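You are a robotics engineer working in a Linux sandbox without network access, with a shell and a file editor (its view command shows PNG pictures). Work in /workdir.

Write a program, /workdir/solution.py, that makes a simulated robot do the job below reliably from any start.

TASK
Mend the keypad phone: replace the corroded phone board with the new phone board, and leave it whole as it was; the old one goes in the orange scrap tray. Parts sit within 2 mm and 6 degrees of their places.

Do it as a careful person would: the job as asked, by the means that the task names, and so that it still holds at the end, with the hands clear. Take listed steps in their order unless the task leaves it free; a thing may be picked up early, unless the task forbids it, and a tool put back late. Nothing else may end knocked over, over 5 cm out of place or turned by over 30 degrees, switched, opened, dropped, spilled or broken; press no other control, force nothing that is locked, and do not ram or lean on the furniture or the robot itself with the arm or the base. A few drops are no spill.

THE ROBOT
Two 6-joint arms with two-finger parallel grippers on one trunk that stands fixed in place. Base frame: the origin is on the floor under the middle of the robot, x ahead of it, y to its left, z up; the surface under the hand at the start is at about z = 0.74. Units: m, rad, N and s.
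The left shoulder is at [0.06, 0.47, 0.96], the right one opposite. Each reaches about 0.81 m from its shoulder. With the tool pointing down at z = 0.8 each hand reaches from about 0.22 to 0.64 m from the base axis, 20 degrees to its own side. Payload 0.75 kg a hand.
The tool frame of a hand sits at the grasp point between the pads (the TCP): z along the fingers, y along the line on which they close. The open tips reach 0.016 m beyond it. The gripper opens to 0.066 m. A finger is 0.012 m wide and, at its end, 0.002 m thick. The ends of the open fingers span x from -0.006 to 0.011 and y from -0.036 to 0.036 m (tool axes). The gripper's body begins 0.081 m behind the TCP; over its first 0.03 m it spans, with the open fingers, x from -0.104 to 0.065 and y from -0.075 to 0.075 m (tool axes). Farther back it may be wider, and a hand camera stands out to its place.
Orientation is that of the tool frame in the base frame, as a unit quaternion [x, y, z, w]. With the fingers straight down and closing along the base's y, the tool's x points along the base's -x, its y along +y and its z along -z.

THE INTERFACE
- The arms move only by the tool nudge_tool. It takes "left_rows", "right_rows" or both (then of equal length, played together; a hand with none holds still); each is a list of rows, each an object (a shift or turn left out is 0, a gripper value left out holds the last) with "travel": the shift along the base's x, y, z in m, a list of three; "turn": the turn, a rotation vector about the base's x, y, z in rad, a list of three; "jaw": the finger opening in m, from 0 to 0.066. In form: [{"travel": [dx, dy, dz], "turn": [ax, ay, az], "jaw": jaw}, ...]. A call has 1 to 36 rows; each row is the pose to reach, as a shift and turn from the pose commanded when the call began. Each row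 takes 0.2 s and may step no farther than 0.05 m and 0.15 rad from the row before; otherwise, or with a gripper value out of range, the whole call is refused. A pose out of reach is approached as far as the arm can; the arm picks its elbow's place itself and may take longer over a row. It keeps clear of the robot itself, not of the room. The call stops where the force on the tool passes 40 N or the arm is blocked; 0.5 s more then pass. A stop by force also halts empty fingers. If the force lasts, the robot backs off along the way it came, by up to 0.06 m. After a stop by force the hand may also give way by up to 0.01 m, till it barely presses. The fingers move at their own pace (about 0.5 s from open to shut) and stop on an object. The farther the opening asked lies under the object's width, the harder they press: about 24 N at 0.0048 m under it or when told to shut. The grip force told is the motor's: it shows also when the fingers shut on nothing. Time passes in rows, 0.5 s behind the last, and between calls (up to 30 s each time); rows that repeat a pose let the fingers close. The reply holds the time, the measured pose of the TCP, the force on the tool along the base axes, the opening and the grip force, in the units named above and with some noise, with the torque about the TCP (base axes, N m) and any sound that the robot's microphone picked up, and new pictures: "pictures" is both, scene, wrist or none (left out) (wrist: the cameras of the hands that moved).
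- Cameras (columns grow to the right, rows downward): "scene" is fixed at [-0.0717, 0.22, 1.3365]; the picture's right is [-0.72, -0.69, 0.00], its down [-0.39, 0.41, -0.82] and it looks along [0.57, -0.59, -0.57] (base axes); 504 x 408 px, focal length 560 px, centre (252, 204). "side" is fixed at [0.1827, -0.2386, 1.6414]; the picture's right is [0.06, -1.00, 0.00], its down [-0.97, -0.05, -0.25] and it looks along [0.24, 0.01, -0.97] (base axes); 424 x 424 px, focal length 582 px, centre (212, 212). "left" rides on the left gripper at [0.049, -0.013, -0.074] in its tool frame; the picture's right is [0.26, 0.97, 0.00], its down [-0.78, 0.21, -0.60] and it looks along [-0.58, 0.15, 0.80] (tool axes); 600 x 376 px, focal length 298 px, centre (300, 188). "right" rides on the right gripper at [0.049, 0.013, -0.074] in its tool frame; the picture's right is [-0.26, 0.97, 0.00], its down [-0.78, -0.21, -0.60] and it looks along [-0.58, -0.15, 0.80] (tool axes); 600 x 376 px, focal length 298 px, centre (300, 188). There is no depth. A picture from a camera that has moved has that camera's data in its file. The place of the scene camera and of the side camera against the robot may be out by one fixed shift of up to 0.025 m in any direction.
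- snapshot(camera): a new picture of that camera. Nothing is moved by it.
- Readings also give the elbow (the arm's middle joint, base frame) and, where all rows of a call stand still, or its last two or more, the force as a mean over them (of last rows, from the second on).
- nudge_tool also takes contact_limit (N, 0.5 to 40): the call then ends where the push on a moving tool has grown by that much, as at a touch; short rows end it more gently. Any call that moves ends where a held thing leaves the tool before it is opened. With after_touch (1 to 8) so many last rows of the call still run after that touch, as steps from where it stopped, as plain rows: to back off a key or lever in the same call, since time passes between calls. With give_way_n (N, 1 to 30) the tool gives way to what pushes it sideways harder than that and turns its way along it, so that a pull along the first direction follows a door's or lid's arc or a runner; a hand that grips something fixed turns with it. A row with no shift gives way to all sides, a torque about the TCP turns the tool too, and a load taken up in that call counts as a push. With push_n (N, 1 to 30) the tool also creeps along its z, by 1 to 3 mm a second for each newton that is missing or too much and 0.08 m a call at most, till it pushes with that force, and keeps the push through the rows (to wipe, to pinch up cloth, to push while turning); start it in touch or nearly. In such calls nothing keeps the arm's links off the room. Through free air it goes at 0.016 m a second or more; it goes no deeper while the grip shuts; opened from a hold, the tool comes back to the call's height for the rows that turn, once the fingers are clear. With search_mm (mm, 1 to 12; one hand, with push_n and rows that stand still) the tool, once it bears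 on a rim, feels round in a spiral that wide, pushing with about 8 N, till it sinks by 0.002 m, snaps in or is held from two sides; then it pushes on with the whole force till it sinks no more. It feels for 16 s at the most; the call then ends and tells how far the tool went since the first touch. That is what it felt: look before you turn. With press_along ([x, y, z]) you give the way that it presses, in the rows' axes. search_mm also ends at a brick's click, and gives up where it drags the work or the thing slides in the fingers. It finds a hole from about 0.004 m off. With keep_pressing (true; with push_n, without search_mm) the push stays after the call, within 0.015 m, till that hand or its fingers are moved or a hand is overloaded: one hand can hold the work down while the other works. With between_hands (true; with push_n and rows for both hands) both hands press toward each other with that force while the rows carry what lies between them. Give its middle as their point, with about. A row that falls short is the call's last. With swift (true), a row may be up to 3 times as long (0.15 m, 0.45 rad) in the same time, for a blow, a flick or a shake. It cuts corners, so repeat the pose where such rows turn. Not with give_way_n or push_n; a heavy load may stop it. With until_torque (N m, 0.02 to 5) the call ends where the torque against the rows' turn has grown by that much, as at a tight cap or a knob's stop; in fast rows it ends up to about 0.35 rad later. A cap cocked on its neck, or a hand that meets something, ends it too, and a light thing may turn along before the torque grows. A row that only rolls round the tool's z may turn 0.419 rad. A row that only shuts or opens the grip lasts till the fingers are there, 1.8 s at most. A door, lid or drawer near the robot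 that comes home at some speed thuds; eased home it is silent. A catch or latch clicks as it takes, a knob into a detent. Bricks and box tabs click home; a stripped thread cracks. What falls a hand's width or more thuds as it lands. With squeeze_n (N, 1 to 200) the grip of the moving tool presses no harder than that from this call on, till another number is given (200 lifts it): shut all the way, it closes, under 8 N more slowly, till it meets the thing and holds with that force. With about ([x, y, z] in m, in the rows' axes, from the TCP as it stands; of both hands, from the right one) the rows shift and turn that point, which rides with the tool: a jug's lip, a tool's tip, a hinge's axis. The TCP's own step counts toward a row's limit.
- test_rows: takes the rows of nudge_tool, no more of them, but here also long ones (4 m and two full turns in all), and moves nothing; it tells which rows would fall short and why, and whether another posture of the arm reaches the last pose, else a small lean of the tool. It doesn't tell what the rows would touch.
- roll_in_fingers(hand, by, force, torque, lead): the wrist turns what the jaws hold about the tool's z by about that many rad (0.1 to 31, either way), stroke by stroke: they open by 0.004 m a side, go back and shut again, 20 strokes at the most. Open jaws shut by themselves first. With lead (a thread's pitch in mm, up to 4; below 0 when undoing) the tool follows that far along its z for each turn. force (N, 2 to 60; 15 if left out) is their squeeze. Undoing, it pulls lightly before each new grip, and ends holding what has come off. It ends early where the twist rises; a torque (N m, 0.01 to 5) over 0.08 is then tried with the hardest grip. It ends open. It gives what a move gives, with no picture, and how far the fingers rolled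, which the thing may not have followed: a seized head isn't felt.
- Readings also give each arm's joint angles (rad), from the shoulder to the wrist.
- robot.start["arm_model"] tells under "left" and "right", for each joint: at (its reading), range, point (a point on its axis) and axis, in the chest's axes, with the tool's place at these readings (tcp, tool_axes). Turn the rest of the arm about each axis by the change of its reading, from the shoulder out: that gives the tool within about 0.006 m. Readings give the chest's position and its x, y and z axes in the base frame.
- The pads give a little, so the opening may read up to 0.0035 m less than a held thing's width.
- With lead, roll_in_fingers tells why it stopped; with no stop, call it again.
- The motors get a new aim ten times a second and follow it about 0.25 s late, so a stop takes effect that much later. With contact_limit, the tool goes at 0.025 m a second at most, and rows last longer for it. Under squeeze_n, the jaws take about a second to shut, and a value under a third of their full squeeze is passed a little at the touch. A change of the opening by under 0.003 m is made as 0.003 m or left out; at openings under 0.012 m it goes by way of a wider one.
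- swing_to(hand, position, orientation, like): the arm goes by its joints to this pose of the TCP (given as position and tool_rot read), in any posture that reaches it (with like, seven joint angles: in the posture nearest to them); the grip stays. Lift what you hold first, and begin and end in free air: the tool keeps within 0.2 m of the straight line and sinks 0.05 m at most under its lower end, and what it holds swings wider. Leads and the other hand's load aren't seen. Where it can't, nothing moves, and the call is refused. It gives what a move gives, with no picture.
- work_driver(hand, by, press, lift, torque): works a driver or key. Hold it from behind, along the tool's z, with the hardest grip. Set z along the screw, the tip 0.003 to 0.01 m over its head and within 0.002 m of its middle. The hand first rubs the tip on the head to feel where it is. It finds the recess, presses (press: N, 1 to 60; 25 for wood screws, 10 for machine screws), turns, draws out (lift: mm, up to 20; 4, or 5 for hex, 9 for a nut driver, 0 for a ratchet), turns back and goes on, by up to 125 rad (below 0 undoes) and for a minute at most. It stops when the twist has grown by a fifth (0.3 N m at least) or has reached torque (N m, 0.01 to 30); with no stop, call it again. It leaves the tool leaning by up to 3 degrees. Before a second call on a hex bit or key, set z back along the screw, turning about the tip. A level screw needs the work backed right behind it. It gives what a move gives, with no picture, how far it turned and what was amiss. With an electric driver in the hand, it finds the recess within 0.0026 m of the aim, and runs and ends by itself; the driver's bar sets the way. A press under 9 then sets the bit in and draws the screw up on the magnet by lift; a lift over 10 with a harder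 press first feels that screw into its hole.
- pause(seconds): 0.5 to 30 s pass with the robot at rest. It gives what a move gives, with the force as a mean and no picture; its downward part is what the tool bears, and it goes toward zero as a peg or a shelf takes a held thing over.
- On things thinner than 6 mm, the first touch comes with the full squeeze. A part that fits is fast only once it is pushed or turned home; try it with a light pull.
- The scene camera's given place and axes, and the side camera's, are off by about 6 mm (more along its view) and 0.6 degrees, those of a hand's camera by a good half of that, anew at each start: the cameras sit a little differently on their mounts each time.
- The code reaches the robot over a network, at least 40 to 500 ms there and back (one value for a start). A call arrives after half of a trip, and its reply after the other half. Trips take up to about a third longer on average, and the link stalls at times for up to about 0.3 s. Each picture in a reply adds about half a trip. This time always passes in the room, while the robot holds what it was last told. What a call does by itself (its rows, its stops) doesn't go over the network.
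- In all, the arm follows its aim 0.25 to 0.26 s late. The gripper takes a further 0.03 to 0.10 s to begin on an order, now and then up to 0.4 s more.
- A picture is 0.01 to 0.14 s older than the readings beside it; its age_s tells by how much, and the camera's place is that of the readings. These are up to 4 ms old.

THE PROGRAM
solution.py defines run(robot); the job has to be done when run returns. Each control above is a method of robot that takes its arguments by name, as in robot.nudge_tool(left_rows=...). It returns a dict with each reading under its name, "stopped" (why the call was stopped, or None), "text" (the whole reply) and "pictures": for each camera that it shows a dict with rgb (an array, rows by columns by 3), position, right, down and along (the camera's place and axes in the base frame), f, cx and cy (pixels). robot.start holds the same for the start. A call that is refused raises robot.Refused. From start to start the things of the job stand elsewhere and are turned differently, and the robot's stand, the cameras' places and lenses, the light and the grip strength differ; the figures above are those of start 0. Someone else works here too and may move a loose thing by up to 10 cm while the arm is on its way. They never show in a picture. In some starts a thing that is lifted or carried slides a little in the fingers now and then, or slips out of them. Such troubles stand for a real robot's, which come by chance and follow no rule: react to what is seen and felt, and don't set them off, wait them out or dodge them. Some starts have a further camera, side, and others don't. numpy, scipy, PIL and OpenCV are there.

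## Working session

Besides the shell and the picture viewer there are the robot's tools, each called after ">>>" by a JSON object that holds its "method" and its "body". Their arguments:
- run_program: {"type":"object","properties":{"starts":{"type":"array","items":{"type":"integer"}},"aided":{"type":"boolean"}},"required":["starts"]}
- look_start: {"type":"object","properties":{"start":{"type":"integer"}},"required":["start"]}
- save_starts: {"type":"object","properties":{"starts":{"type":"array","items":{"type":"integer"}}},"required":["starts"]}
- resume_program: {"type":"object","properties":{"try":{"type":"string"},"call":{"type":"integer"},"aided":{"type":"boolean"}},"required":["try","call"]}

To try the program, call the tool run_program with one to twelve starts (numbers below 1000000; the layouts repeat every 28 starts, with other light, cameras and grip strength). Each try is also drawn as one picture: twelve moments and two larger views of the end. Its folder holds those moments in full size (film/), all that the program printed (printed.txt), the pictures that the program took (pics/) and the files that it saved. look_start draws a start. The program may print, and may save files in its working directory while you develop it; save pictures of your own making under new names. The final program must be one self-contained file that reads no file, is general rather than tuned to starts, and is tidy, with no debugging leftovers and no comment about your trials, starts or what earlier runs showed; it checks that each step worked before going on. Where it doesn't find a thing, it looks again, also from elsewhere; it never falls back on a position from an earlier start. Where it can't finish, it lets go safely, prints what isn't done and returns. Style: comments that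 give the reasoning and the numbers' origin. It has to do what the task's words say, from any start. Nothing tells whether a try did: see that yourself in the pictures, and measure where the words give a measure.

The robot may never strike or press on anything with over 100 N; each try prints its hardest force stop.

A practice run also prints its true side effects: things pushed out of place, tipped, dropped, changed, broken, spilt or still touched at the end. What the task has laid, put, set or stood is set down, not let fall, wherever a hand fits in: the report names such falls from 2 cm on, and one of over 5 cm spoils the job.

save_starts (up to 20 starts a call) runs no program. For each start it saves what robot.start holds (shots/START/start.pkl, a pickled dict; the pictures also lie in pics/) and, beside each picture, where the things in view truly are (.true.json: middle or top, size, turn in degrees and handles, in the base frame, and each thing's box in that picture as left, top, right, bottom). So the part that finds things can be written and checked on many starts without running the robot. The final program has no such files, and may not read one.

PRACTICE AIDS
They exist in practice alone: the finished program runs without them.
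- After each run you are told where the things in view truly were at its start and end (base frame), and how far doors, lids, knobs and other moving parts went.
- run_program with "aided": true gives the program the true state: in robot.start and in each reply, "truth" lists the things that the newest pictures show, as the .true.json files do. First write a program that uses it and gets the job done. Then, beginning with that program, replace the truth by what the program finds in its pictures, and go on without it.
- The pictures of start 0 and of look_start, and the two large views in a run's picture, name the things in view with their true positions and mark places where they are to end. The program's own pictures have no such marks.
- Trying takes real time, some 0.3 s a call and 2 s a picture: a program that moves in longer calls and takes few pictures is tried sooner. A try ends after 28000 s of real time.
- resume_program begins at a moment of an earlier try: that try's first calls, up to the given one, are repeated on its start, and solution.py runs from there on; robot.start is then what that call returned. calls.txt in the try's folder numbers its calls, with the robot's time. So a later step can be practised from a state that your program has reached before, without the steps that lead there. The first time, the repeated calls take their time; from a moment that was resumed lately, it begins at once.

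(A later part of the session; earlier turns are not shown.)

>>> {"method": "run_program", "body": {"starts": [232,233,234,235,236,237,238,239,240,241,242,243]}}

```text
start 232: the program ran to its end; ended at 655 s after 521 calls; force stops 0; side effects: none; picture: runs/078_start232/film.png
truly, at the start (base frame, m): new phone board middle [0.468, -0.137, 0.755], turned -93.0 degrees; small phone screen middle [0.467, -0.245, 0.782], turned -90.0 degrees; black keypad middle [0.418, -0.245, 0.783], turned -90.0 degrees; red front cover middle [0.445, -0.245, 0.78], turned -90.0 degrees; scrap top [0.445, -0.05, 0.744], turned -90.0 degrees; woofer middle [0.315, 0.105, 0.756], turned -90.0 degrees; woofer middle [0.405, 0.105, 0.756], turned -90.0 degrees; orange scrap tray middle [0.445, -0.05, 0.751], turned -90.0 degrees; tweeter middle [0.49, 0.105, 0.752], turned -90.0 degrees; blue board rest middle [0.467, -0.137, 0.746], turned -93.0 degrees; grey front panel middle [0.405, 0.197, 0.748], turned -90.0 degrees; phone holder middle [0.445, -0.245, 0.762], turned -90.0 degrees; green parts rest middle [0.43, -0.425, 0.746], turned -90.0 degrees; grey parts rest middle [0.43, -0.35, 0.746], turned -90.0 degrees; brown speaker cabinet middle [0.405, 0.3, 0.771], turned -90.0 degrees; phone leaflet middle [0.626, -0.247, 0.887], turned -91.0 degrees
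truly, at the end (base frame, m): new phone board middle [0.447, -0.245, 0.779], turned -90.0 degrees; small phone screen middle [0.467, -0.245, 0.782], turned -90.0 degrees; black keypad middle [0.417, -0.245, 0.783], turned -90.0 degrees; red front cover middle [0.445, -0.245, 0.78], turned -90.0 degrees; corroded phone board middle [0.445, -0.051, 0.747], turned -89.0 degrees; scrap top [0.445, -0.051, 0.744], turned -90.0 degrees; phone holder middle [0.445, -0.245, 0.762], turned -90.0 degrees; phone leaflet middle [0.626, -0.247, 0.887], turned -91.0 degrees; grey parts rest middle [0.43, -0.35, 0.746], turned -90.0 degrees; blue board rest middle [0.467, -0.137, 0.746], turned -93.0 degrees; green parts rest middle [0.43, -0.425, 0.746], turned -90.0 degrees; orange scrap tray middle [0.445, -0.051, 0.751], turned -90.0 degrees; woofer middle [0.315, 0.105, 0.756], turned -90.0 degrees; brown speaker cabinet middle [0.405, 0.3, 0.771], turned -90.0 degrees; grey front panel middle [0.405, 0.197, 0.748], turned -90.0 degrees; woofer middle [0.405, 0.105, 0.756], turned -90.0 degrees
The phone is mended and the old board is in the tray.

start 233: the program ran to its end; ended at 878 s after 590 calls; force stops 0; side effects: none; picture: runs/078_start233/film.png
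truly, at the start (base frame, m): new phone board middle [0.436, -0.146, 0.755], turned -90.0 degrees; small phone screen middle [0.467, -0.245, 0.782], turned -90.0 degrees; black keypad middle [0.418, -0.245, 0.783], turned -90.0 degrees; red front cover middle [0.445, -0.245, 0.78], turned -90.0 degrees; scrap top [0.445, -0.05, 0.744], turned -90.0 degrees; woofer middle [0.315, 0.105, 0.756], turned -90.0 degrees; woofer middle [0.405, 0.105, 0.756], turned -90.0 degrees; orange scrap tray middle [0.445, -0.05, 0.751], turned -90.0 degrees; tweeter middle [0.49, 0.105, 0.752], turned -90.0 degrees; grey front panel middle [0.405, 0.197, 0.748], turned -90.0 degrees; blue board rest middle [0.435, -0.146, 0.746], turned -90.0 degrees; brown speaker cabinet middle [0.405, 0.3, 0.771], turned -90.0 degrees; phone holder middle [0.445, -0.245, 0.762], turned -90.0 degrees; grey parts rest middle [0.43, -0.35, 0.746], turned -90.0 degrees; green parts rest middle [0.43, -0.425, 0.746], turned -90.0 degrees; phone leaflet middle [0.633, -0.274, 0.887], turned -91.0 degrees
truly, at the end (base frame, m): new phone board middle [0.447, -0.245, 0.779], turned -90.0 degrees; small phone screen middle [0.468, -0.245, 0.782], turned -90.0 degrees; black keypad middle [0.418, -0.245, 0.783], turned -90.0 degrees; red front cover middle [0.445, -0.245, 0.78], turned -90.0 degrees; corroded phone board middle [0.446, -0.051, 0.747], turned -89.0 degrees; scrap top [0.445, -0.05, 0.744], turned -90.0 degrees; phone holder middle [0.445, -0.245, 0.762], turned -90.0 degrees; blue board rest middle [0.435, -0.146, 0.746], turned -90.0 degrees; grey parts rest middle [0.43, -0.35, 0.746], turned -90.0 degrees; phone leaflet middle [0.633, -0.274, 0.887], turned -91.0 degrees; green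 parts rest middle [0.43, -0.425, 0.746], turned -90.0 degrees; orange scrap tray middle [0.445, -0.05, 0.751], turned -90.0 degrees; woofer middle [0.315, 0.105, 0.756], turned -90.0 degrees; brown speaker cabinet middle [0.405, 0.3, 0.771], turned -90.0 degrees; grey front panel middle [0.405, 0.197, 0.748], turned -90.0 degrees; woofer middle [0.405, 0.105, 0.756], turned -90.0 degrees
The phone is mended and the old board is in the tray.

start 234: the program ran to its end; ended at 572 s after 461 calls; force stops 0; side effects: none; picture: runs/078_start234/film.png
truly, at the start (base frame, m): new phone board middle [0.385, -0.134, 0.755], turned -84.0 degrees; small phone screen middle [0.467, -0.245, 0.782], turned -90.0 degrees; black keypad middle [0.418, -0.245, 0.783], turned -90.0 degrees; red front cover middle [0.445, -0.245, 0.78], turned -90.0 degrees; scrap top [0.445, -0.05, 0.744], turned -90.0 degrees; woofer middle [0.315, 0.105, 0.756], turned -90.0 degrees; blue board rest middle [0.384, -0.134, 0.746], turned -84.0 degrees; woofer middle [0.405, 0.105, 0.756], turned -90.0 degrees; orange scrap tray middle [0.445, -0.05, 0.751], turned -90.0 degrees; green parts rest middle [0.43, -0.425, 0.746], turned -90.0 degrees; grey parts rest middle [0.43, -0.35, 0.746], turned -90.0 degrees; tweeter middle [0.49, 0.105, 0.752], turned -90.0 degrees; grey front panel middle [0.405, 0.197, 0.748], turned -90.0 degrees; phone holder middle [0.445, -0.245, 0.762], turned -90.0 degrees; phone leaflet middle [0.613, -0.194, 0.887], turned -89.0 degrees; brown speaker cabinet middle [0.405, 0.3, 0.771], turned -90.0 degrees
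truly, at the end (base frame, m): new phone board middle [0.447, -0.245, 0.779], turned -90.0 degrees; small phone screen middle [0.467, -0.245, 0.782], turned -90.0 degrees; black keypad middle [0.418, -0.245, 0.783], turned -90.0 degrees; red front cover middle [0.445, -0.245, 0.78], turned -90.0 degrees; corroded phone board middle [0.446, -0.049, 0.747], turned -88.0 degrees; scrap top [0.445, -0.046, 0.744], turned -90.0 degrees; phone holder middle [0.445, -0.245, 0.762], turned -90.0 degrees; phone leaflet middle [0.613, -0.194, 0.887], turned -89.0 degrees; grey parts rest middle [0.43, -0.35, 0.746], turned -90.0 degrees; blue board rest middle [0.384, -0.134, 0.746], turned -84.0 degrees; green parts rest middle [0.43, -0.425, 0.746], turned -90.0 degrees; orange scrap tray middle [0.445, -0.046, 0.751], turned -90.0 degrees; woofer middle [0.315, 0.105, 0.756], turned -90.0 degrees; brown speaker cabinet middle [0.405, 0.3, 0.771], turned -90.0 degrees; grey front panel middle [0.405, 0.197, 0.748], turned -90.0 degrees; woofer middle [0.405, 0.105, 0.756], turned -90.0 degrees
The phone is mended and the old board is in the tray.

start 235: the program ran to its end; ended at 804 s after 531 calls; force stops 0; side effects: none; picture: runs/078_start235/film.png
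truly, at the start (base frame, m): new phone board middle [0.488, -0.155, 0.755], turned -95.0 degrees; small phone screen middle [0.467, -0.245, 0.782], turned -90.0 degrees; black keypad middle [0.418, -0.245, 0.783], turned -90.0 degrees; red front cover middle [0.445, -0.245, 0.78], turned -90.0 degrees; scrap top [0.445, -0.05, 0.744], turned -90.0 degrees; woofer middle [0.315, 0.105, 0.756], turned -90.0 degrees; orange scrap tray middle [0.445, -0.05, 0.751], turned -90.0 degrees; woofer middle [0.405, 0.105, 0.756], turned -90.0 degrees; tweeter middle [0.49, 0.105, 0.752], turned -90.0 degrees; green parts rest middle [0.43, -0.425, 0.746], turned -90.0 degrees; grey parts rest middle [0.43, -0.35, 0.746], turned -90.0 degrees; blue board rest middle [0.487, -0.155, 0.746], turned -95.0 degrees; grey front panel middle [0.405, 0.197, 0.748], turned -90.0 degrees; phone holder middle [0.445, -0.245, 0.762], turned -90.0 degrees; phone leaflet middle [0.63, -0.206, 0.887], turned -90.0 degrees; brown speaker cabinet middle [0.405, 0.3, 0.771], turned -90.0 degrees
truly, at the end (base frame, m): new phone board middle [0.447, -0.245, 0.779], turned -90.0 degrees; small phone screen middle [0.467, -0.245, 0.782], turned -90.0 degrees; black keypad middle [0.417, -0.245, 0.783], turned -90.0 degrees; red front cover middle [0.445, -0.245, 0.78], turned -90.0 degrees; corroded phone board middle [0.445, -0.05, 0.747], turned -90.0 degrees; scrap top [0.445, -0.05, 0.744], turned -90.0 degrees; phone holder middle [0.445, -0.245, 0.762], turned -90.0 degrees; blue board rest middle [0.487, -0.155, 0.746], turned -95.0 degrees; grey parts rest middle [0.43, -0.35, 0.746], turned -90.0 degrees; phone leaflet middle [0.63, -0.206, 0.887], turned -90.0 degrees; green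 parts rest middle [0.43, -0.425, 0.746], turned -90.0 degrees; orange scrap tray middle [0.445, -0.05, 0.751], turned -90.0 degrees; woofer middle [0.315, 0.105, 0.756], turned -90.0 degrees; brown speaker cabinet middle [0.405, 0.3, 0.771], turned -90.0 degrees; grey front panel middle [0.405, 0.197, 0.748], turned -90.0 degrees; woofer middle [0.405, 0.105, 0.756], turned -90.0 degrees
The phone is mended and the old board is in the tray.

start 236: the program ran to its end; ended at 791 s after 543 calls; force stops 0; side effects: none; picture: runs/078_start236/film.png
truly, at the start (base frame, m): new phone board middle [0.425, -0.138, 0.755], turned -78.0 degrees; small phone screen middle [0.467, -0.245, 0.782], turned -90.0 degrees; black keypad middle [0.418, -0.245, 0.783], turned -90.0 degrees; red front cover middle [0.445, -0.245, 0.78], turned -90.0 degrees; scrap top [0.445, -0.05, 0.744], turned -90.0 degrees; woofer middle [0.315, 0.105, 0.756], turned -90.0 degrees; woofer middle [0.405, 0.105, 0.756], turned -90.0 degrees; orange scrap tray middle [0.445, -0.05, 0.751], turned -90.0 degrees; blue board rest middle [0.424, -0.138, 0.746], turned -78.0 degrees; tweeter middle [0.49, 0.105, 0.752], turned -90.0 degrees; grey front panel middle [0.405, 0.197, 0.748], turned -90.0 degrees; phone holder middle [0.445, -0.245, 0.762], turned -90.0 degrees; green parts rest middle [0.43, -0.425, 0.746], turned -90.0 degrees; grey parts rest middle [0.43, -0.35, 0.746], turned -90.0 degrees; brown speaker cabinet middle [0.405, 0.3, 0.771], turned -90.0 degrees; phone leaflet middle [0.624, -0.256, 0.887], turned -89.0 degrees
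truly, at the end (base frame, m): new phone board middle [0.447, -0.245, 0.779], turned -90.0 degrees; small phone screen middle [0.468, -0.244, 0.782], turned -90.0 degrees; black keypad middle [0.418, -0.246, 0.783], turned -90.0 degrees; red front cover middle [0.445, -0.245, 0.78], turned -90.0 degrees; corroded phone board middle [0.444, -0.047, 0.747], turned -90.0 degrees; scrap top [0.444, -0.048, 0.744], turned -91.0 degrees; phone holder middle [0.445, -0.245, 0.762], turned -90.0 degrees; phone leaflet middle [0.624, -0.256, 0.887], turned -89.0 degrees; blue board rest middle [0.424, -0.138, 0.746], turned -78.0 degrees; grey parts rest middle [0.43, -0.35, 0.746], turned -90.0 degrees; green parts rest middle [0.43, -0.425, 0.746], turned -90.0 degrees; orange scrap tray middle [0.444, -0.048, 0.751], turned -91.0 degrees; woofer middle [0.315, 0.105, 0.756], turned -90.0 degrees; brown speaker cabinet middle [0.405, 0.3, 0.771], turned -90.0 degrees; grey front panel middle [0.405, 0.197, 0.748], turned -90.0 degrees; woofer middle [0.405, 0.105, 0.756], turned -90.0 degrees
The phone is mended and the old board is in the tray.

start 237: the program ran to its end; ended at 708 s after 534 calls; force stops 0; side effects: none; picture: runs/078_start237/film.png
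truly, at the start (base frame, m): new phone board middle [0.395, -0.15, 0.755], turned -87.0 degrees; small phone screen middle [0.467, -0.245, 0.782], turned -90.0 degrees; black keypad middle [0.418, -0.245, 0.783], turned -90.0 degrees; red front cover middle [0.445, -0.245, 0.78], turned -90.0 degrees; scrap top [0.445, -0.05, 0.744], turned -90.0 degrees; woofer middle [0.315, 0.105, 0.756], turned -90.0 degrees; woofer middle [0.405, 0.105, 0.756], turned -90.0 degrees; orange scrap tray middle [0.445, -0.05, 0.751], turned -90.0 degrees; tweeter middle [0.49, 0.105, 0.752], turned -90.0 degrees; blue board rest middle [0.394, -0.15, 0.746], turned -87.0 degrees; grey front panel middle [0.405, 0.197, 0.748], turned -90.0 degrees; phone holder middle [0.445, -0.245, 0.762], turned -90.0 degrees; grey parts rest middle [0.43, -0.35, 0.746], turned -90.0 degrees; brown speaker cabinet middle [0.405, 0.3, 0.771], turned -90.0 degrees; green parts rest middle [0.43, -0.425, 0.746], turned -90.0 degrees; phone leaflet middle [0.626, -0.292, 0.887], turned -90.0 degrees
truly, at the end (base frame, m): new phone board middle [0.447, -0.245, 0.779], turned -90.0 degrees; small phone screen middle [0.467, -0.245, 0.782], turned -91.0 degrees; black keypad middle [0.418, -0.245, 0.783], turned -90.0 degrees; red front cover middle [0.445, -0.245, 0.78], turned -90.0 degrees; corroded phone board middle [0.447, -0.052, 0.747], turned -90.0 degrees; scrap top [0.445, -0.051, 0.744], turned -90.0 degrees; phone holder middle [0.445, -0.245, 0.762], turned -90.0 degrees; blue board rest middle [0.394, -0.15, 0.746], turned -87.0 degrees; grey parts rest middle [0.43, -0.35, 0.746], turned -90.0 degrees; phone leaflet middle [0.626, -0.292, 0.887], turned -90.0 degrees; green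 parts rest middle [0.43, -0.425, 0.746], turned -90.0 degrees; orange scrap tray middle [0.445, -0.051, 0.751], turned -90.0 degrees; woofer middle [0.315, 0.105, 0.756], turned -90.0 degrees; brown speaker cabinet middle [0.405, 0.3, 0.771], turned -90.0 degrees; grey front panel middle [0.405, 0.197, 0.748], turned -90.0 degrees; woofer middle [0.405, 0.105, 0.756], turned -90.0 degrees
The phone is mended and the old board is in the tray.

start 238: the program ran to its end; ended at 720 s after 525 calls; force stops 0; side effects: none; picture: runs/078_start238/film.png
truly, at the start (base frame, m): new phone board middle [0.415, -0.147, 0.755], turned -82.0 degrees; small phone screen middle [0.467, -0.245, 0.782], turned -90.0 degrees; black keypad middle [0.418, -0.245, 0.783], turned -90.0 degrees; red front cover middle [0.445, -0.245, 0.78], turned -90.0 degrees; scrap top [0.445, -0.05, 0.744], turned -90.0 degrees; woofer middle [0.315, 0.105, 0.756], turned -90.0 degrees; woofer middle [0.405, 0.105, 0.756], turned -90.0 degrees; orange scrap tray middle [0.445, -0.05, 0.751], turned -90.0 degrees; tweeter middle [0.49, 0.105, 0.752], turned -90.0 degrees; grey parts rest middle [0.43, -0.35, 0.746], turned -90.0 degrees; blue board rest middle [0.414, -0.147, 0.746], turned -82.0 degrees; phone holder middle [0.445, -0.245, 0.762], turned -90.0 degrees; grey front panel middle [0.405, 0.197, 0.748], turned -90.0 degrees; green parts rest middle [0.43, -0.425, 0.746], turned -90.0 degrees; phone leaflet middle [0.621, -0.257, 0.887], turned -93.0 degrees; brown speaker cabinet middle [0.405, 0.3, 0.771], turned -90.0 degrees
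truly, at the end (base frame, m): new phone board middle [0.447, -0.245, 0.779], turned -90.0 degrees; small phone screen middle [0.467, -0.245, 0.782], turned -90.0 degrees; black keypad middle [0.418, -0.245, 0.783], turned -90.0 degrees; red front cover middle [0.445, -0.245, 0.78], turned -90.0 degrees; corroded phone board middle [0.446, -0.051, 0.747], turned -90.0 degrees; scrap top [0.445, -0.05, 0.744], turned -90.0 degrees; phone holder middle [0.445, -0.245, 0.762], turned -90.0 degrees; phone leaflet middle [0.621, -0.257, 0.887], turned -93.0 degrees; blue board rest middle [0.414, -0.147, 0.746], turned -82.0 degrees; grey parts rest middle [0.43, -0.35, 0.746], turned -90.0 degrees; green parts rest middle [0.43, -0.425, 0.746], turned -90.0 degrees; orange scrap tray middle [0.445, -0.05, 0.751], turned -90.0 degrees; woofer middle [0.315, 0.105, 0.756], turned -90.0 degrees; brown speaker cabinet middle [0.405, 0.3, 0.771], turned -90.0 degrees; grey front panel middle [0.405, 0.197, 0.748], turned -90.0 degrees; woofer middle [0.405, 0.105, 0.756], turned -90.0 degrees
The phone is mended and the old board is in the tray.

start 239: the program ran to its end; ended at 809 s after 544 calls; force stops 0; side effects: none; picture: runs/078_start239/film.png
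truly, at the start (base frame, m): new phone board middle [0.433, -0.142, 0.755], turned -103.0 degrees; small phone screen middle [0.467, -0.245, 0.782], turned -90.0 degrees; black keypad middle [0.418, -0.245, 0.783], turned -90.0 degrees; red front cover middle [0.445, -0.245, 0.78], turned -90.0 degrees; scrap top [0.445, -0.05, 0.744], turned -90.0 degrees; woofer middle [0.315, 0.105, 0.756], turned -90.0 degrees; green parts rest middle [0.43, -0.425, 0.746], turned -90.0 degrees; grey parts rest middle [0.43, -0.35, 0.746], turned -90.0 degrees; woofer middle [0.405, 0.105, 0.756], turned -90.0 degrees; orange scrap tray middle [0.445, -0.05, 0.751], turned -90.0 degrees; blue board rest middle [0.432, -0.141, 0.746], turned -103.0 degrees; phone holder middle [0.445, -0.245, 0.762], turned -90.0 degrees; phone leaflet middle [0.627, -0.291, 0.887], turned -91.0 degrees; tweeter middle [0.49, 0.105, 0.752], turned -90.0 degrees; grey front panel middle [0.405, 0.197, 0.748], turned -90.0 degrees; brown speaker cabinet middle [0.405, 0.3, 0.771], turned -90.0 degrees
truly, at the end (base frame, m): new phone board middle [0.446, -0.245, 0.779], turned -90.0 degrees; small phone screen middle [0.467, -0.245, 0.782], turned -90.0 degrees; black keypad middle [0.417, -0.245, 0.783], turned -90.0 degrees; red front cover middle [0.445, -0.245, 0.78], turned -90.0 degrees; corroded phone board middle [0.447, -0.052, 0.747], turned -90.0 degrees; scrap top [0.445, -0.051, 0.744], turned -90.0 degrees; phone holder middle [0.445, -0.245, 0.762], turned -90.0 degrees; blue board rest middle [0.432, -0.141, 0.746], turned -103.0 degrees; grey parts rest middle [0.43, -0.35, 0.746], turned -90.0 degrees; phone leaflet middle [0.627, -0.291, 0.887], turned -91.0 degrees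; green parts rest middle [0.43, -0.425, 0.746], turned -90.0 degrees; orange scrap tray middle [0.445, -0.051, 0.751], turned -90.0 degrees; woofer middle [0.315, 0.105, 0.756], turned -90.0 degrees; brown speaker cabinet middle [0.405, 0.3, 0.771], turned -90.0 degrees; grey front panel middle [0.405, 0.197, 0.748], turned -90.0 degrees; woofer middle [0.405, 0.105, 0.756], turned -90.0 degrees
The phone is mended and the old board is in the tray.

start 240: the program ran to its end; ended at 738 s after 515 calls; force stops 0; side effects: none; picture: runs/078_start240/film.png
truly, at the start (base frame, m): new phone board middle [0.429, -0.146, 0.755], turned -90.0 degrees; small phone screen middle [0.517, -0.245, 0.782], turned -90.0 degrees; black keypad middle [0.468, -0.245, 0.783], turned -90.0 degrees; red front cover middle [0.495, -0.245, 0.78], turned -90.0 degrees; scrap top [0.495, -0.05, 0.744], turned -90.0 degrees; woofer middle [0.365, 0.105, 0.756], turned -90.0 degrees; woofer middle [0.455, 0.105, 0.756], turned -90.0 degrees; orange scrap tray middle [0.495, -0.05, 0.751], turned -90.0 degrees; blue board rest middle [0.428, -0.146, 0.746], turned -90.0 degrees; tweeter middle [0.54, 0.105, 0.752], turned -90.0 degrees; grey front panel middle [0.455, 0.197, 0.748], turned -90.0 degrees; green parts rest middle [0.48, -0.425, 0.746], turned -90.0 degrees; grey parts rest middle [0.48, -0.35, 0.746], turned -90.0 degrees; phone holder middle [0.495, -0.245, 0.762], turned -90.0 degrees; brown speaker cabinet middle [0.455, 0.3, 0.771], turned -90.0 degrees; phone leaflet middle [0.673, -0.218, 0.887], turned -88.0 degrees
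truly, at the end (base frame, m): new phone board middle [0.497, -0.245, 0.779], turned -90.0 degrees; small phone screen middle [0.517, -0.245, 0.782], turned -90.0 degrees; black keypad middle [0.468, -0.245, 0.783], turned -90.0 degrees; red front cover middle [0.495, -0.245, 0.78], turned -90.0 degrees; corroded phone board middle [0.498, -0.053, 0.747], turned -90.0 degrees; scrap top [0.495, -0.053, 0.744], turned -90.0 degrees; phone holder middle [0.495, -0.245, 0.762], turned -90.0 degrees; phone leaflet middle [0.673, -0.218, 0.887], turned -88.0 degrees; grey parts rest middle [0.48, -0.35, 0.746], turned -90.0 degrees; blue board rest middle [0.428, -0.146, 0.746], turned -90.0 degrees; green parts rest middle [0.48, -0.425, 0.746], turned -90.0 degrees; orange scrap tray middle [0.495, -0.053, 0.751], turned -90.0 degrees; woofer middle [0.365, 0.105, 0.756], turned -90.0 degrees; brown speaker cabinet middle [0.455, 0.3, 0.771], turned -90.0 degrees; grey front panel middle [0.455, 0.197, 0.748], turned -90.0 degrees; woofer middle [0.455, 0.105, 0.756], turned -90.0 degrees
The phone is mended and the old board is in the tray.

start 241: the program ran to its end; ended at 742 s after 582 calls; force stops 0; side effects: none; picture: runs/078_start241/film.png
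truly, at the start (base frame, m): new phone board middle [0.41, -0.145, 0.755], turned -90.0 degrees; small phone screen middle [0.467, -0.245, 0.782], turned -90.0 degrees; black keypad middle [0.418, -0.245, 0.783], turned -90.0 degrees; red front cover middle [0.445, -0.245, 0.78], turned -90.0 degrees; scrap top [0.445, -0.05, 0.744], turned -90.0 degrees; woofer middle [0.315, 0.105, 0.756], turned -90.0 degrees; woofer middle [0.405, 0.105, 0.756], turned -90.0 degrees; orange scrap tray middle [0.445, -0.05, 0.751], turned -90.0 degrees; blue board rest middle [0.409, -0.145, 0.746], turned -90.0 degrees; tweeter middle [0.49, 0.105, 0.752], turned -90.0 degrees; grey front panel middle [0.405, 0.197, 0.748], turned -90.0 degrees; grey parts rest middle [0.43, -0.35, 0.746], turned -90.0 degrees; green parts rest middle [0.43, -0.425, 0.746], turned -90.0 degrees; phone leaflet middle [0.624, -0.16, 0.887], turned -93.0 degrees; phone holder middle [0.445, -0.245, 0.762], turned -90.0 degrees; brown speaker cabinet middle [0.405, 0.3, 0.771], turned -90.0 degrees
truly, at the end (base frame, m): new phone board middle [0.447, -0.245, 0.779], turned -90.0 degrees; small phone screen middle [0.467, -0.245, 0.782], turned -90.0 degrees; black keypad middle [0.418, -0.245, 0.783], turned -90.0 degrees; red front cover middle [0.445, -0.245, 0.78], turned -90.0 degrees; corroded phone board middle [0.445, -0.051, 0.747], turned -89.0 degrees; scrap top [0.445, -0.051, 0.744], turned -90.0 degrees; phone holder middle [0.445, -0.245, 0.762], turned -90.0 degrees; blue board rest middle [0.409, -0.145, 0.746], turned -90.0 degrees; grey parts rest middle [0.43, -0.35, 0.746], turned -90.0 degrees; phone leaflet middle [0.624, -0.16, 0.887], turned -93.0 degrees; green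 parts rest middle [0.43, -0.425, 0.746], turned -90.0 degrees; orange scrap tray middle [0.445, -0.051, 0.751], turned -90.0 degrees; woofer middle [0.315, 0.105, 0.756], turned -90.0 degrees; brown speaker cabinet middle [0.405, 0.3, 0.771], turned -90.0 degrees; grey front panel middle [0.405, 0.197, 0.748], turned -90.0 degrees; woofer middle [0.405, 0.105, 0.756], turned -90.0 degrees
The phone is mended and the old board is in the tray.

start 242: the program ran to its end; ended at 688 s after 550 calls; force stops 0; side effects: none; picture: runs/078_start242/film.png
truly, at the start (base frame, m): new phone board middle [0.456, -0.156, 0.755], turned -88.0 degrees; small phone screen middle [0.467, -0.245, 0.782], turned -90.0 degrees; black keypad middle [0.418, -0.245, 0.783], turned -90.0 degrees; red front cover middle [0.445, -0.245, 0.78], turned -90.0 degrees; scrap top [0.445, -0.05, 0.744], turned -90.0 degrees; woofer middle [0.315, 0.105, 0.756], turned -90.0 degrees; woofer middle [0.405, 0.105, 0.756], turned -90.0 degrees; orange scrap tray middle [0.445, -0.05, 0.751], turned -90.0 degrees; green parts rest middle [0.43, -0.425, 0.746], turned -90.0 degrees; grey parts rest middle [0.43, -0.35, 0.746], turned -90.0 degrees; blue board rest middle [0.455, -0.156, 0.746], turned -88.0 degrees; tweeter middle [0.49, 0.105, 0.752], turned -90.0 degrees; grey front panel middle [0.405, 0.197, 0.748], turned -90.0 degrees; phone holder middle [0.445, -0.245, 0.762], turned -90.0 degrees; phone leaflet middle [0.617, -0.301, 0.887], turned -87.0 degrees; brown speaker cabinet middle [0.405, 0.3, 0.771], turned -90.0 degrees
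truly, at the end (base frame, m): new phone board middle [0.447, -0.245, 0.779], turned -90.0 degrees; small phone screen middle [0.467, -0.245, 0.782], turned -90.0 degrees; black keypad middle [0.417, -0.245, 0.783], turned -90.0 degrees; red front cover middle [0.445, -0.245, 0.78], turned -90.0 degrees; corroded phone board middle [0.444, -0.052, 0.747], turned -90.0 degrees; scrap top [0.445, -0.051, 0.744], turned -90.0 degrees; phone holder middle [0.445, -0.245, 0.762], turned -90.0 degrees; blue board rest middle [0.455, -0.156, 0.746], turned -88.0 degrees; phone leaflet middle [0.617, -0.301, 0.887], turned -87.0 degrees; grey parts rest middle [0.43, -0.35, 0.746], turned -90.0 degrees; green parts rest middle [0.43, -0.425, 0.746], turned -90.0 degrees; orange scrap tray middle [0.445, -0.051, 0.751], turned -90.0 degrees; woofer middle [0.315, 0.105, 0.756], turned -90.0 degrees; brown speaker cabinet middle [0.405, 0.3, 0.771], turned -90.0 degrees; grey front panel middle [0.405, 0.197, 0.748], turned -90.0 degrees; woofer middle [0.405, 0.105, 0.756], turned -90.0 degrees
The phone is mended and the old board is in the tray.

start 243: the program ran to its end; ended at 687 s after 590 calls; force stops 0; side effects: none; picture: runs/078_start243/film.png
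truly, at the start (base frame, m): new phone board middle [0.464, -0.144, 0.755], turned -81.0 degrees; small phone screen middle [0.467, -0.245, 0.782], turned -90.0 degrees; black keypad middle [0.418, -0.245, 0.783], turned -90.0 degrees; red front cover middle [0.445, -0.245, 0.78], turned -90.0 degrees; scrap top [0.445, -0.05, 0.744], turned -90.0 degrees; woofer middle [0.315, 0.105, 0.756], turned -90.0 degrees; green parts rest middle [0.43, -0.425, 0.746], turned -90.0 degrees; grey parts rest middle [0.43, -0.35, 0.746], turned -90.0 degrees; orange scrap tray middle [0.445, -0.05, 0.751], turned -90.0 degrees; woofer middle [0.405, 0.105, 0.756], turned -90.0 degrees; phone holder middle [0.445, -0.245, 0.762], turned -90.0 degrees; blue board rest middle [0.463, -0.145, 0.746], turned -81.0 degrees; tweeter middle [0.49, 0.105, 0.752], turned -90.0 degrees; phone leaflet middle [0.622, -0.217, 0.887], turned -89.0 degrees; grey front panel middle [0.405, 0.197, 0.748], turned -90.0 degrees; brown speaker cabinet middle [0.405, 0.3, 0.771], turned -90.0 degrees
truly, at the end (base frame, m): new phone board middle [0.447, -0.245, 0.779], turned -90.0 degrees; small phone screen middle [0.468, -0.245, 0.782], turned -90.0 degrees; black keypad middle [0.417, -0.245, 0.783], turned -90.0 degrees; red front cover middle [0.445, -0.245, 0.78], turned -90.0 degrees; corroded phone board middle [0.446, -0.051, 0.747], turned -89.0 degrees; scrap top [0.445, -0.05, 0.744], turned -90.0 degrees; phone holder middle [0.445, -0.245, 0.762], turned -90.0 degrees; phone leaflet middle [0.622, -0.217, 0.887], turned -89.0 degrees; blue board rest middle [0.463, -0.145, 0.746], turned -81.0 degrees; grey parts rest middle [0.43, -0.35, 0.746], turned -90.0 degrees; green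 parts rest middle [0.43, -0.425, 0.746], turned -90.0 degrees; orange scrap tray middle [0.445, -0.05, 0.751], turned -90.0 degrees; woofer middle [0.315, 0.105, 0.756], turned -90.0 degrees; brown speaker cabinet middle [0.405, 0.3, 0.771], turned -90.0 degrees; grey front panel middle [0.405, 0.197, 0.748], turned -90.0 degrees; woofer middle [0.405, 0.105, 0.756], turned -90.0 degrees
The phone is mended and the old board is in the tray.
```

View /workdir/runs/078_start243/film.png

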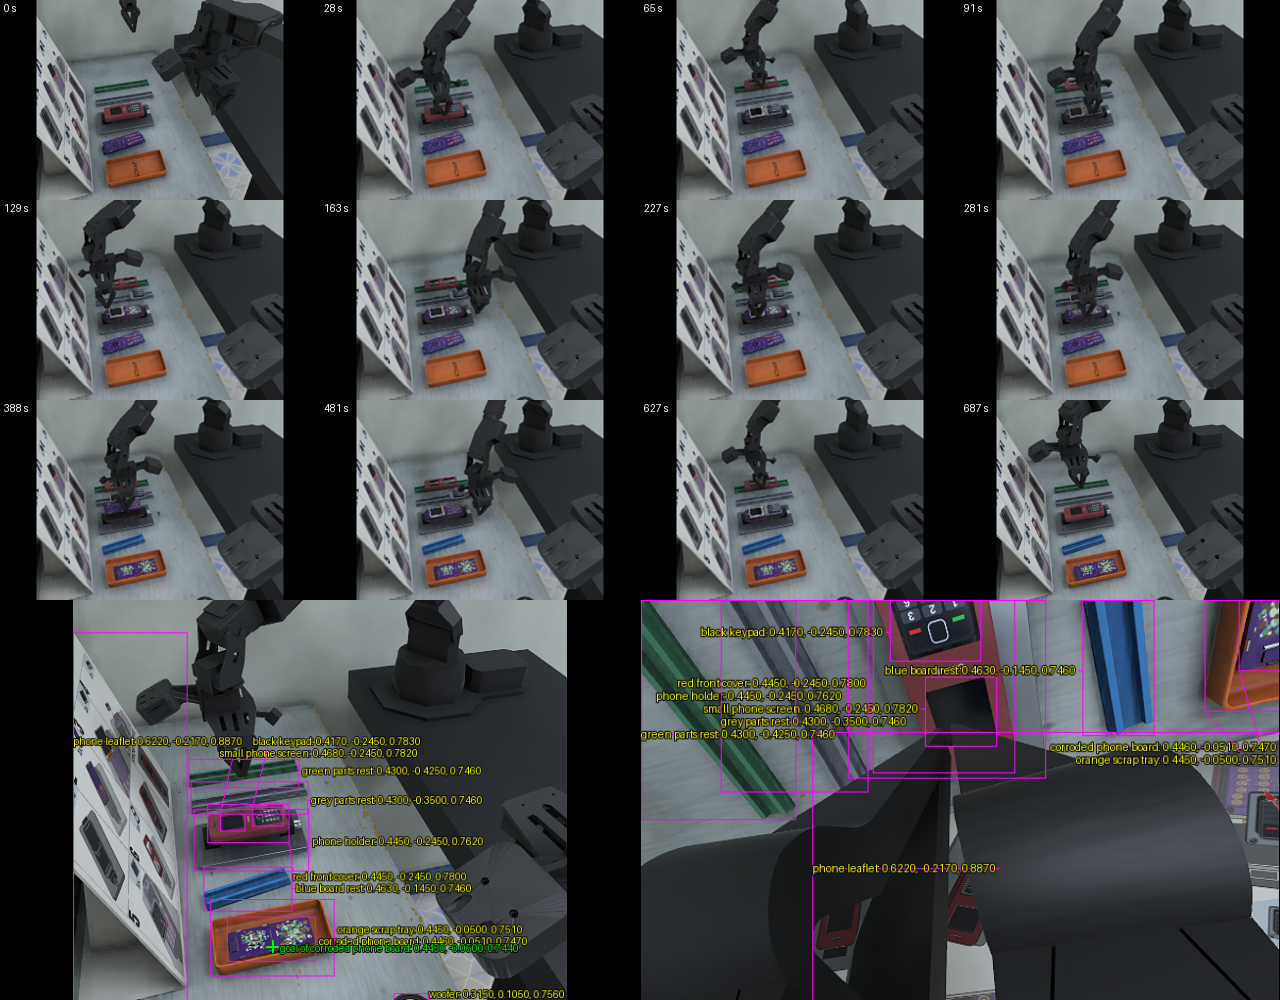

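```bash
cd /workdir && ls runs/078_start243 && head -c 900 runs/078_start243/calls.txt && for d in runs/078_start*; do echo "$d: $(cat $d/printed.txt | tr '\n' '|') :: $(grep -ciE 'click|snap' $d/calls.txt) $(grep -ciE 'thud' $d/calls.txt) $(grep -ciE 'stop' $d/calls.txt)"; done; ls runs/078_start243/film
```

```text
calls.txt
film
film.png
pics
printed.txt
solution.py
1 2.7 s nudge_tool
2 5.9 s nudge_tool
3 6.0 s snapshot
4 9.6 s nudge_tool
5 9.6 s snapshot
6 16.0 s nudge_tool
7 16.0 s snapshot
8 19.7 s nudge_tool
9 20.9 s nudge_tool
10 21.0 s snapshot
11 23.4 s nudge_tool
12 23.4 s snapshot
13 24.6 s nudge_tool
14 25.6 s nudge_tool
15 26.6 s nudge_tool
16 27.5 s nudge_tool
17 28.5 s nudge_tool
18 30.1 s nudge_tool
19 31.1 s nudge_tool
20 32.0 s nudge_tool
21 33.0 s nudge_tool
22 34.0 s nudge_tool
23 34.9 s nudge_tool
24 35.9 s nudge_tool
25 36.9 s nudge_tool
26 37.8 s nudge_tool
27 38.8 s nudge_tool
28 39.8 s nudge_tool
29 40.7 s nudge_tool
30 41.7 s nudge_tool
31 42.7 s nudge_tool
32 42.7 s snapshot
33 43.8 s nudge_tool
34 44.7 s nudge_tool
35 44.8 s snapshot
36 47.0 s nudge_tool
37 48.6 s nudge_tool
38 50.2 s nudge_tool
39 50.2 s snapshot
40 51.7 s nudge_tool
41 54.3 s nudge_tool
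42 54.3 s snapshot
43 56.1 s nudge_tool
44 57.3 s nudge_tool
45 59.6 runs/078_start232: The phone is mended and the old board is in the tray.| :: 96 0 0
runs/078_start233: The phone is mended and the old board is in the tray.| :: 105 0 0
runs/078_start234: The phone is mended and the old board is in the tray.| :: 95 0 0
runs/078_start235: The phone is mended and the old board is in the tray.| :: 99 0 0
runs/078_start236: The phone is mended and the old board is in the tray.| :: 96 0 0
runs/078_start237: The phone is mended and the old board is in the tray.| :: 97 0 0
runs/078_start238: The phone is mended and the old board is in the tray.| :: 98 0 0
runs/078_start239: The phone is mended and the old board is in the tray.| :: 104 0 0
runs/078_start240: The phone is mended and the old board is in the tray.| :: 93 0 0
runs/078_start241: The phone is mended and the old board is in the tray.| :: 104 0 0
runs/078_start242: The phone is mended and the old board is in the tray.| :: 98 0 0
runs/078_start243: The phone is mended and the old board is in the tray.| :: 102 0 0
00_0s.png
01_28s.png
02_65s.png
03_91s.png
04_129s.png
05_163s.png
06_227s.png
07_281s.png
08_388s.png
09_481s.png
10_627s.png
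11_687s.png
```

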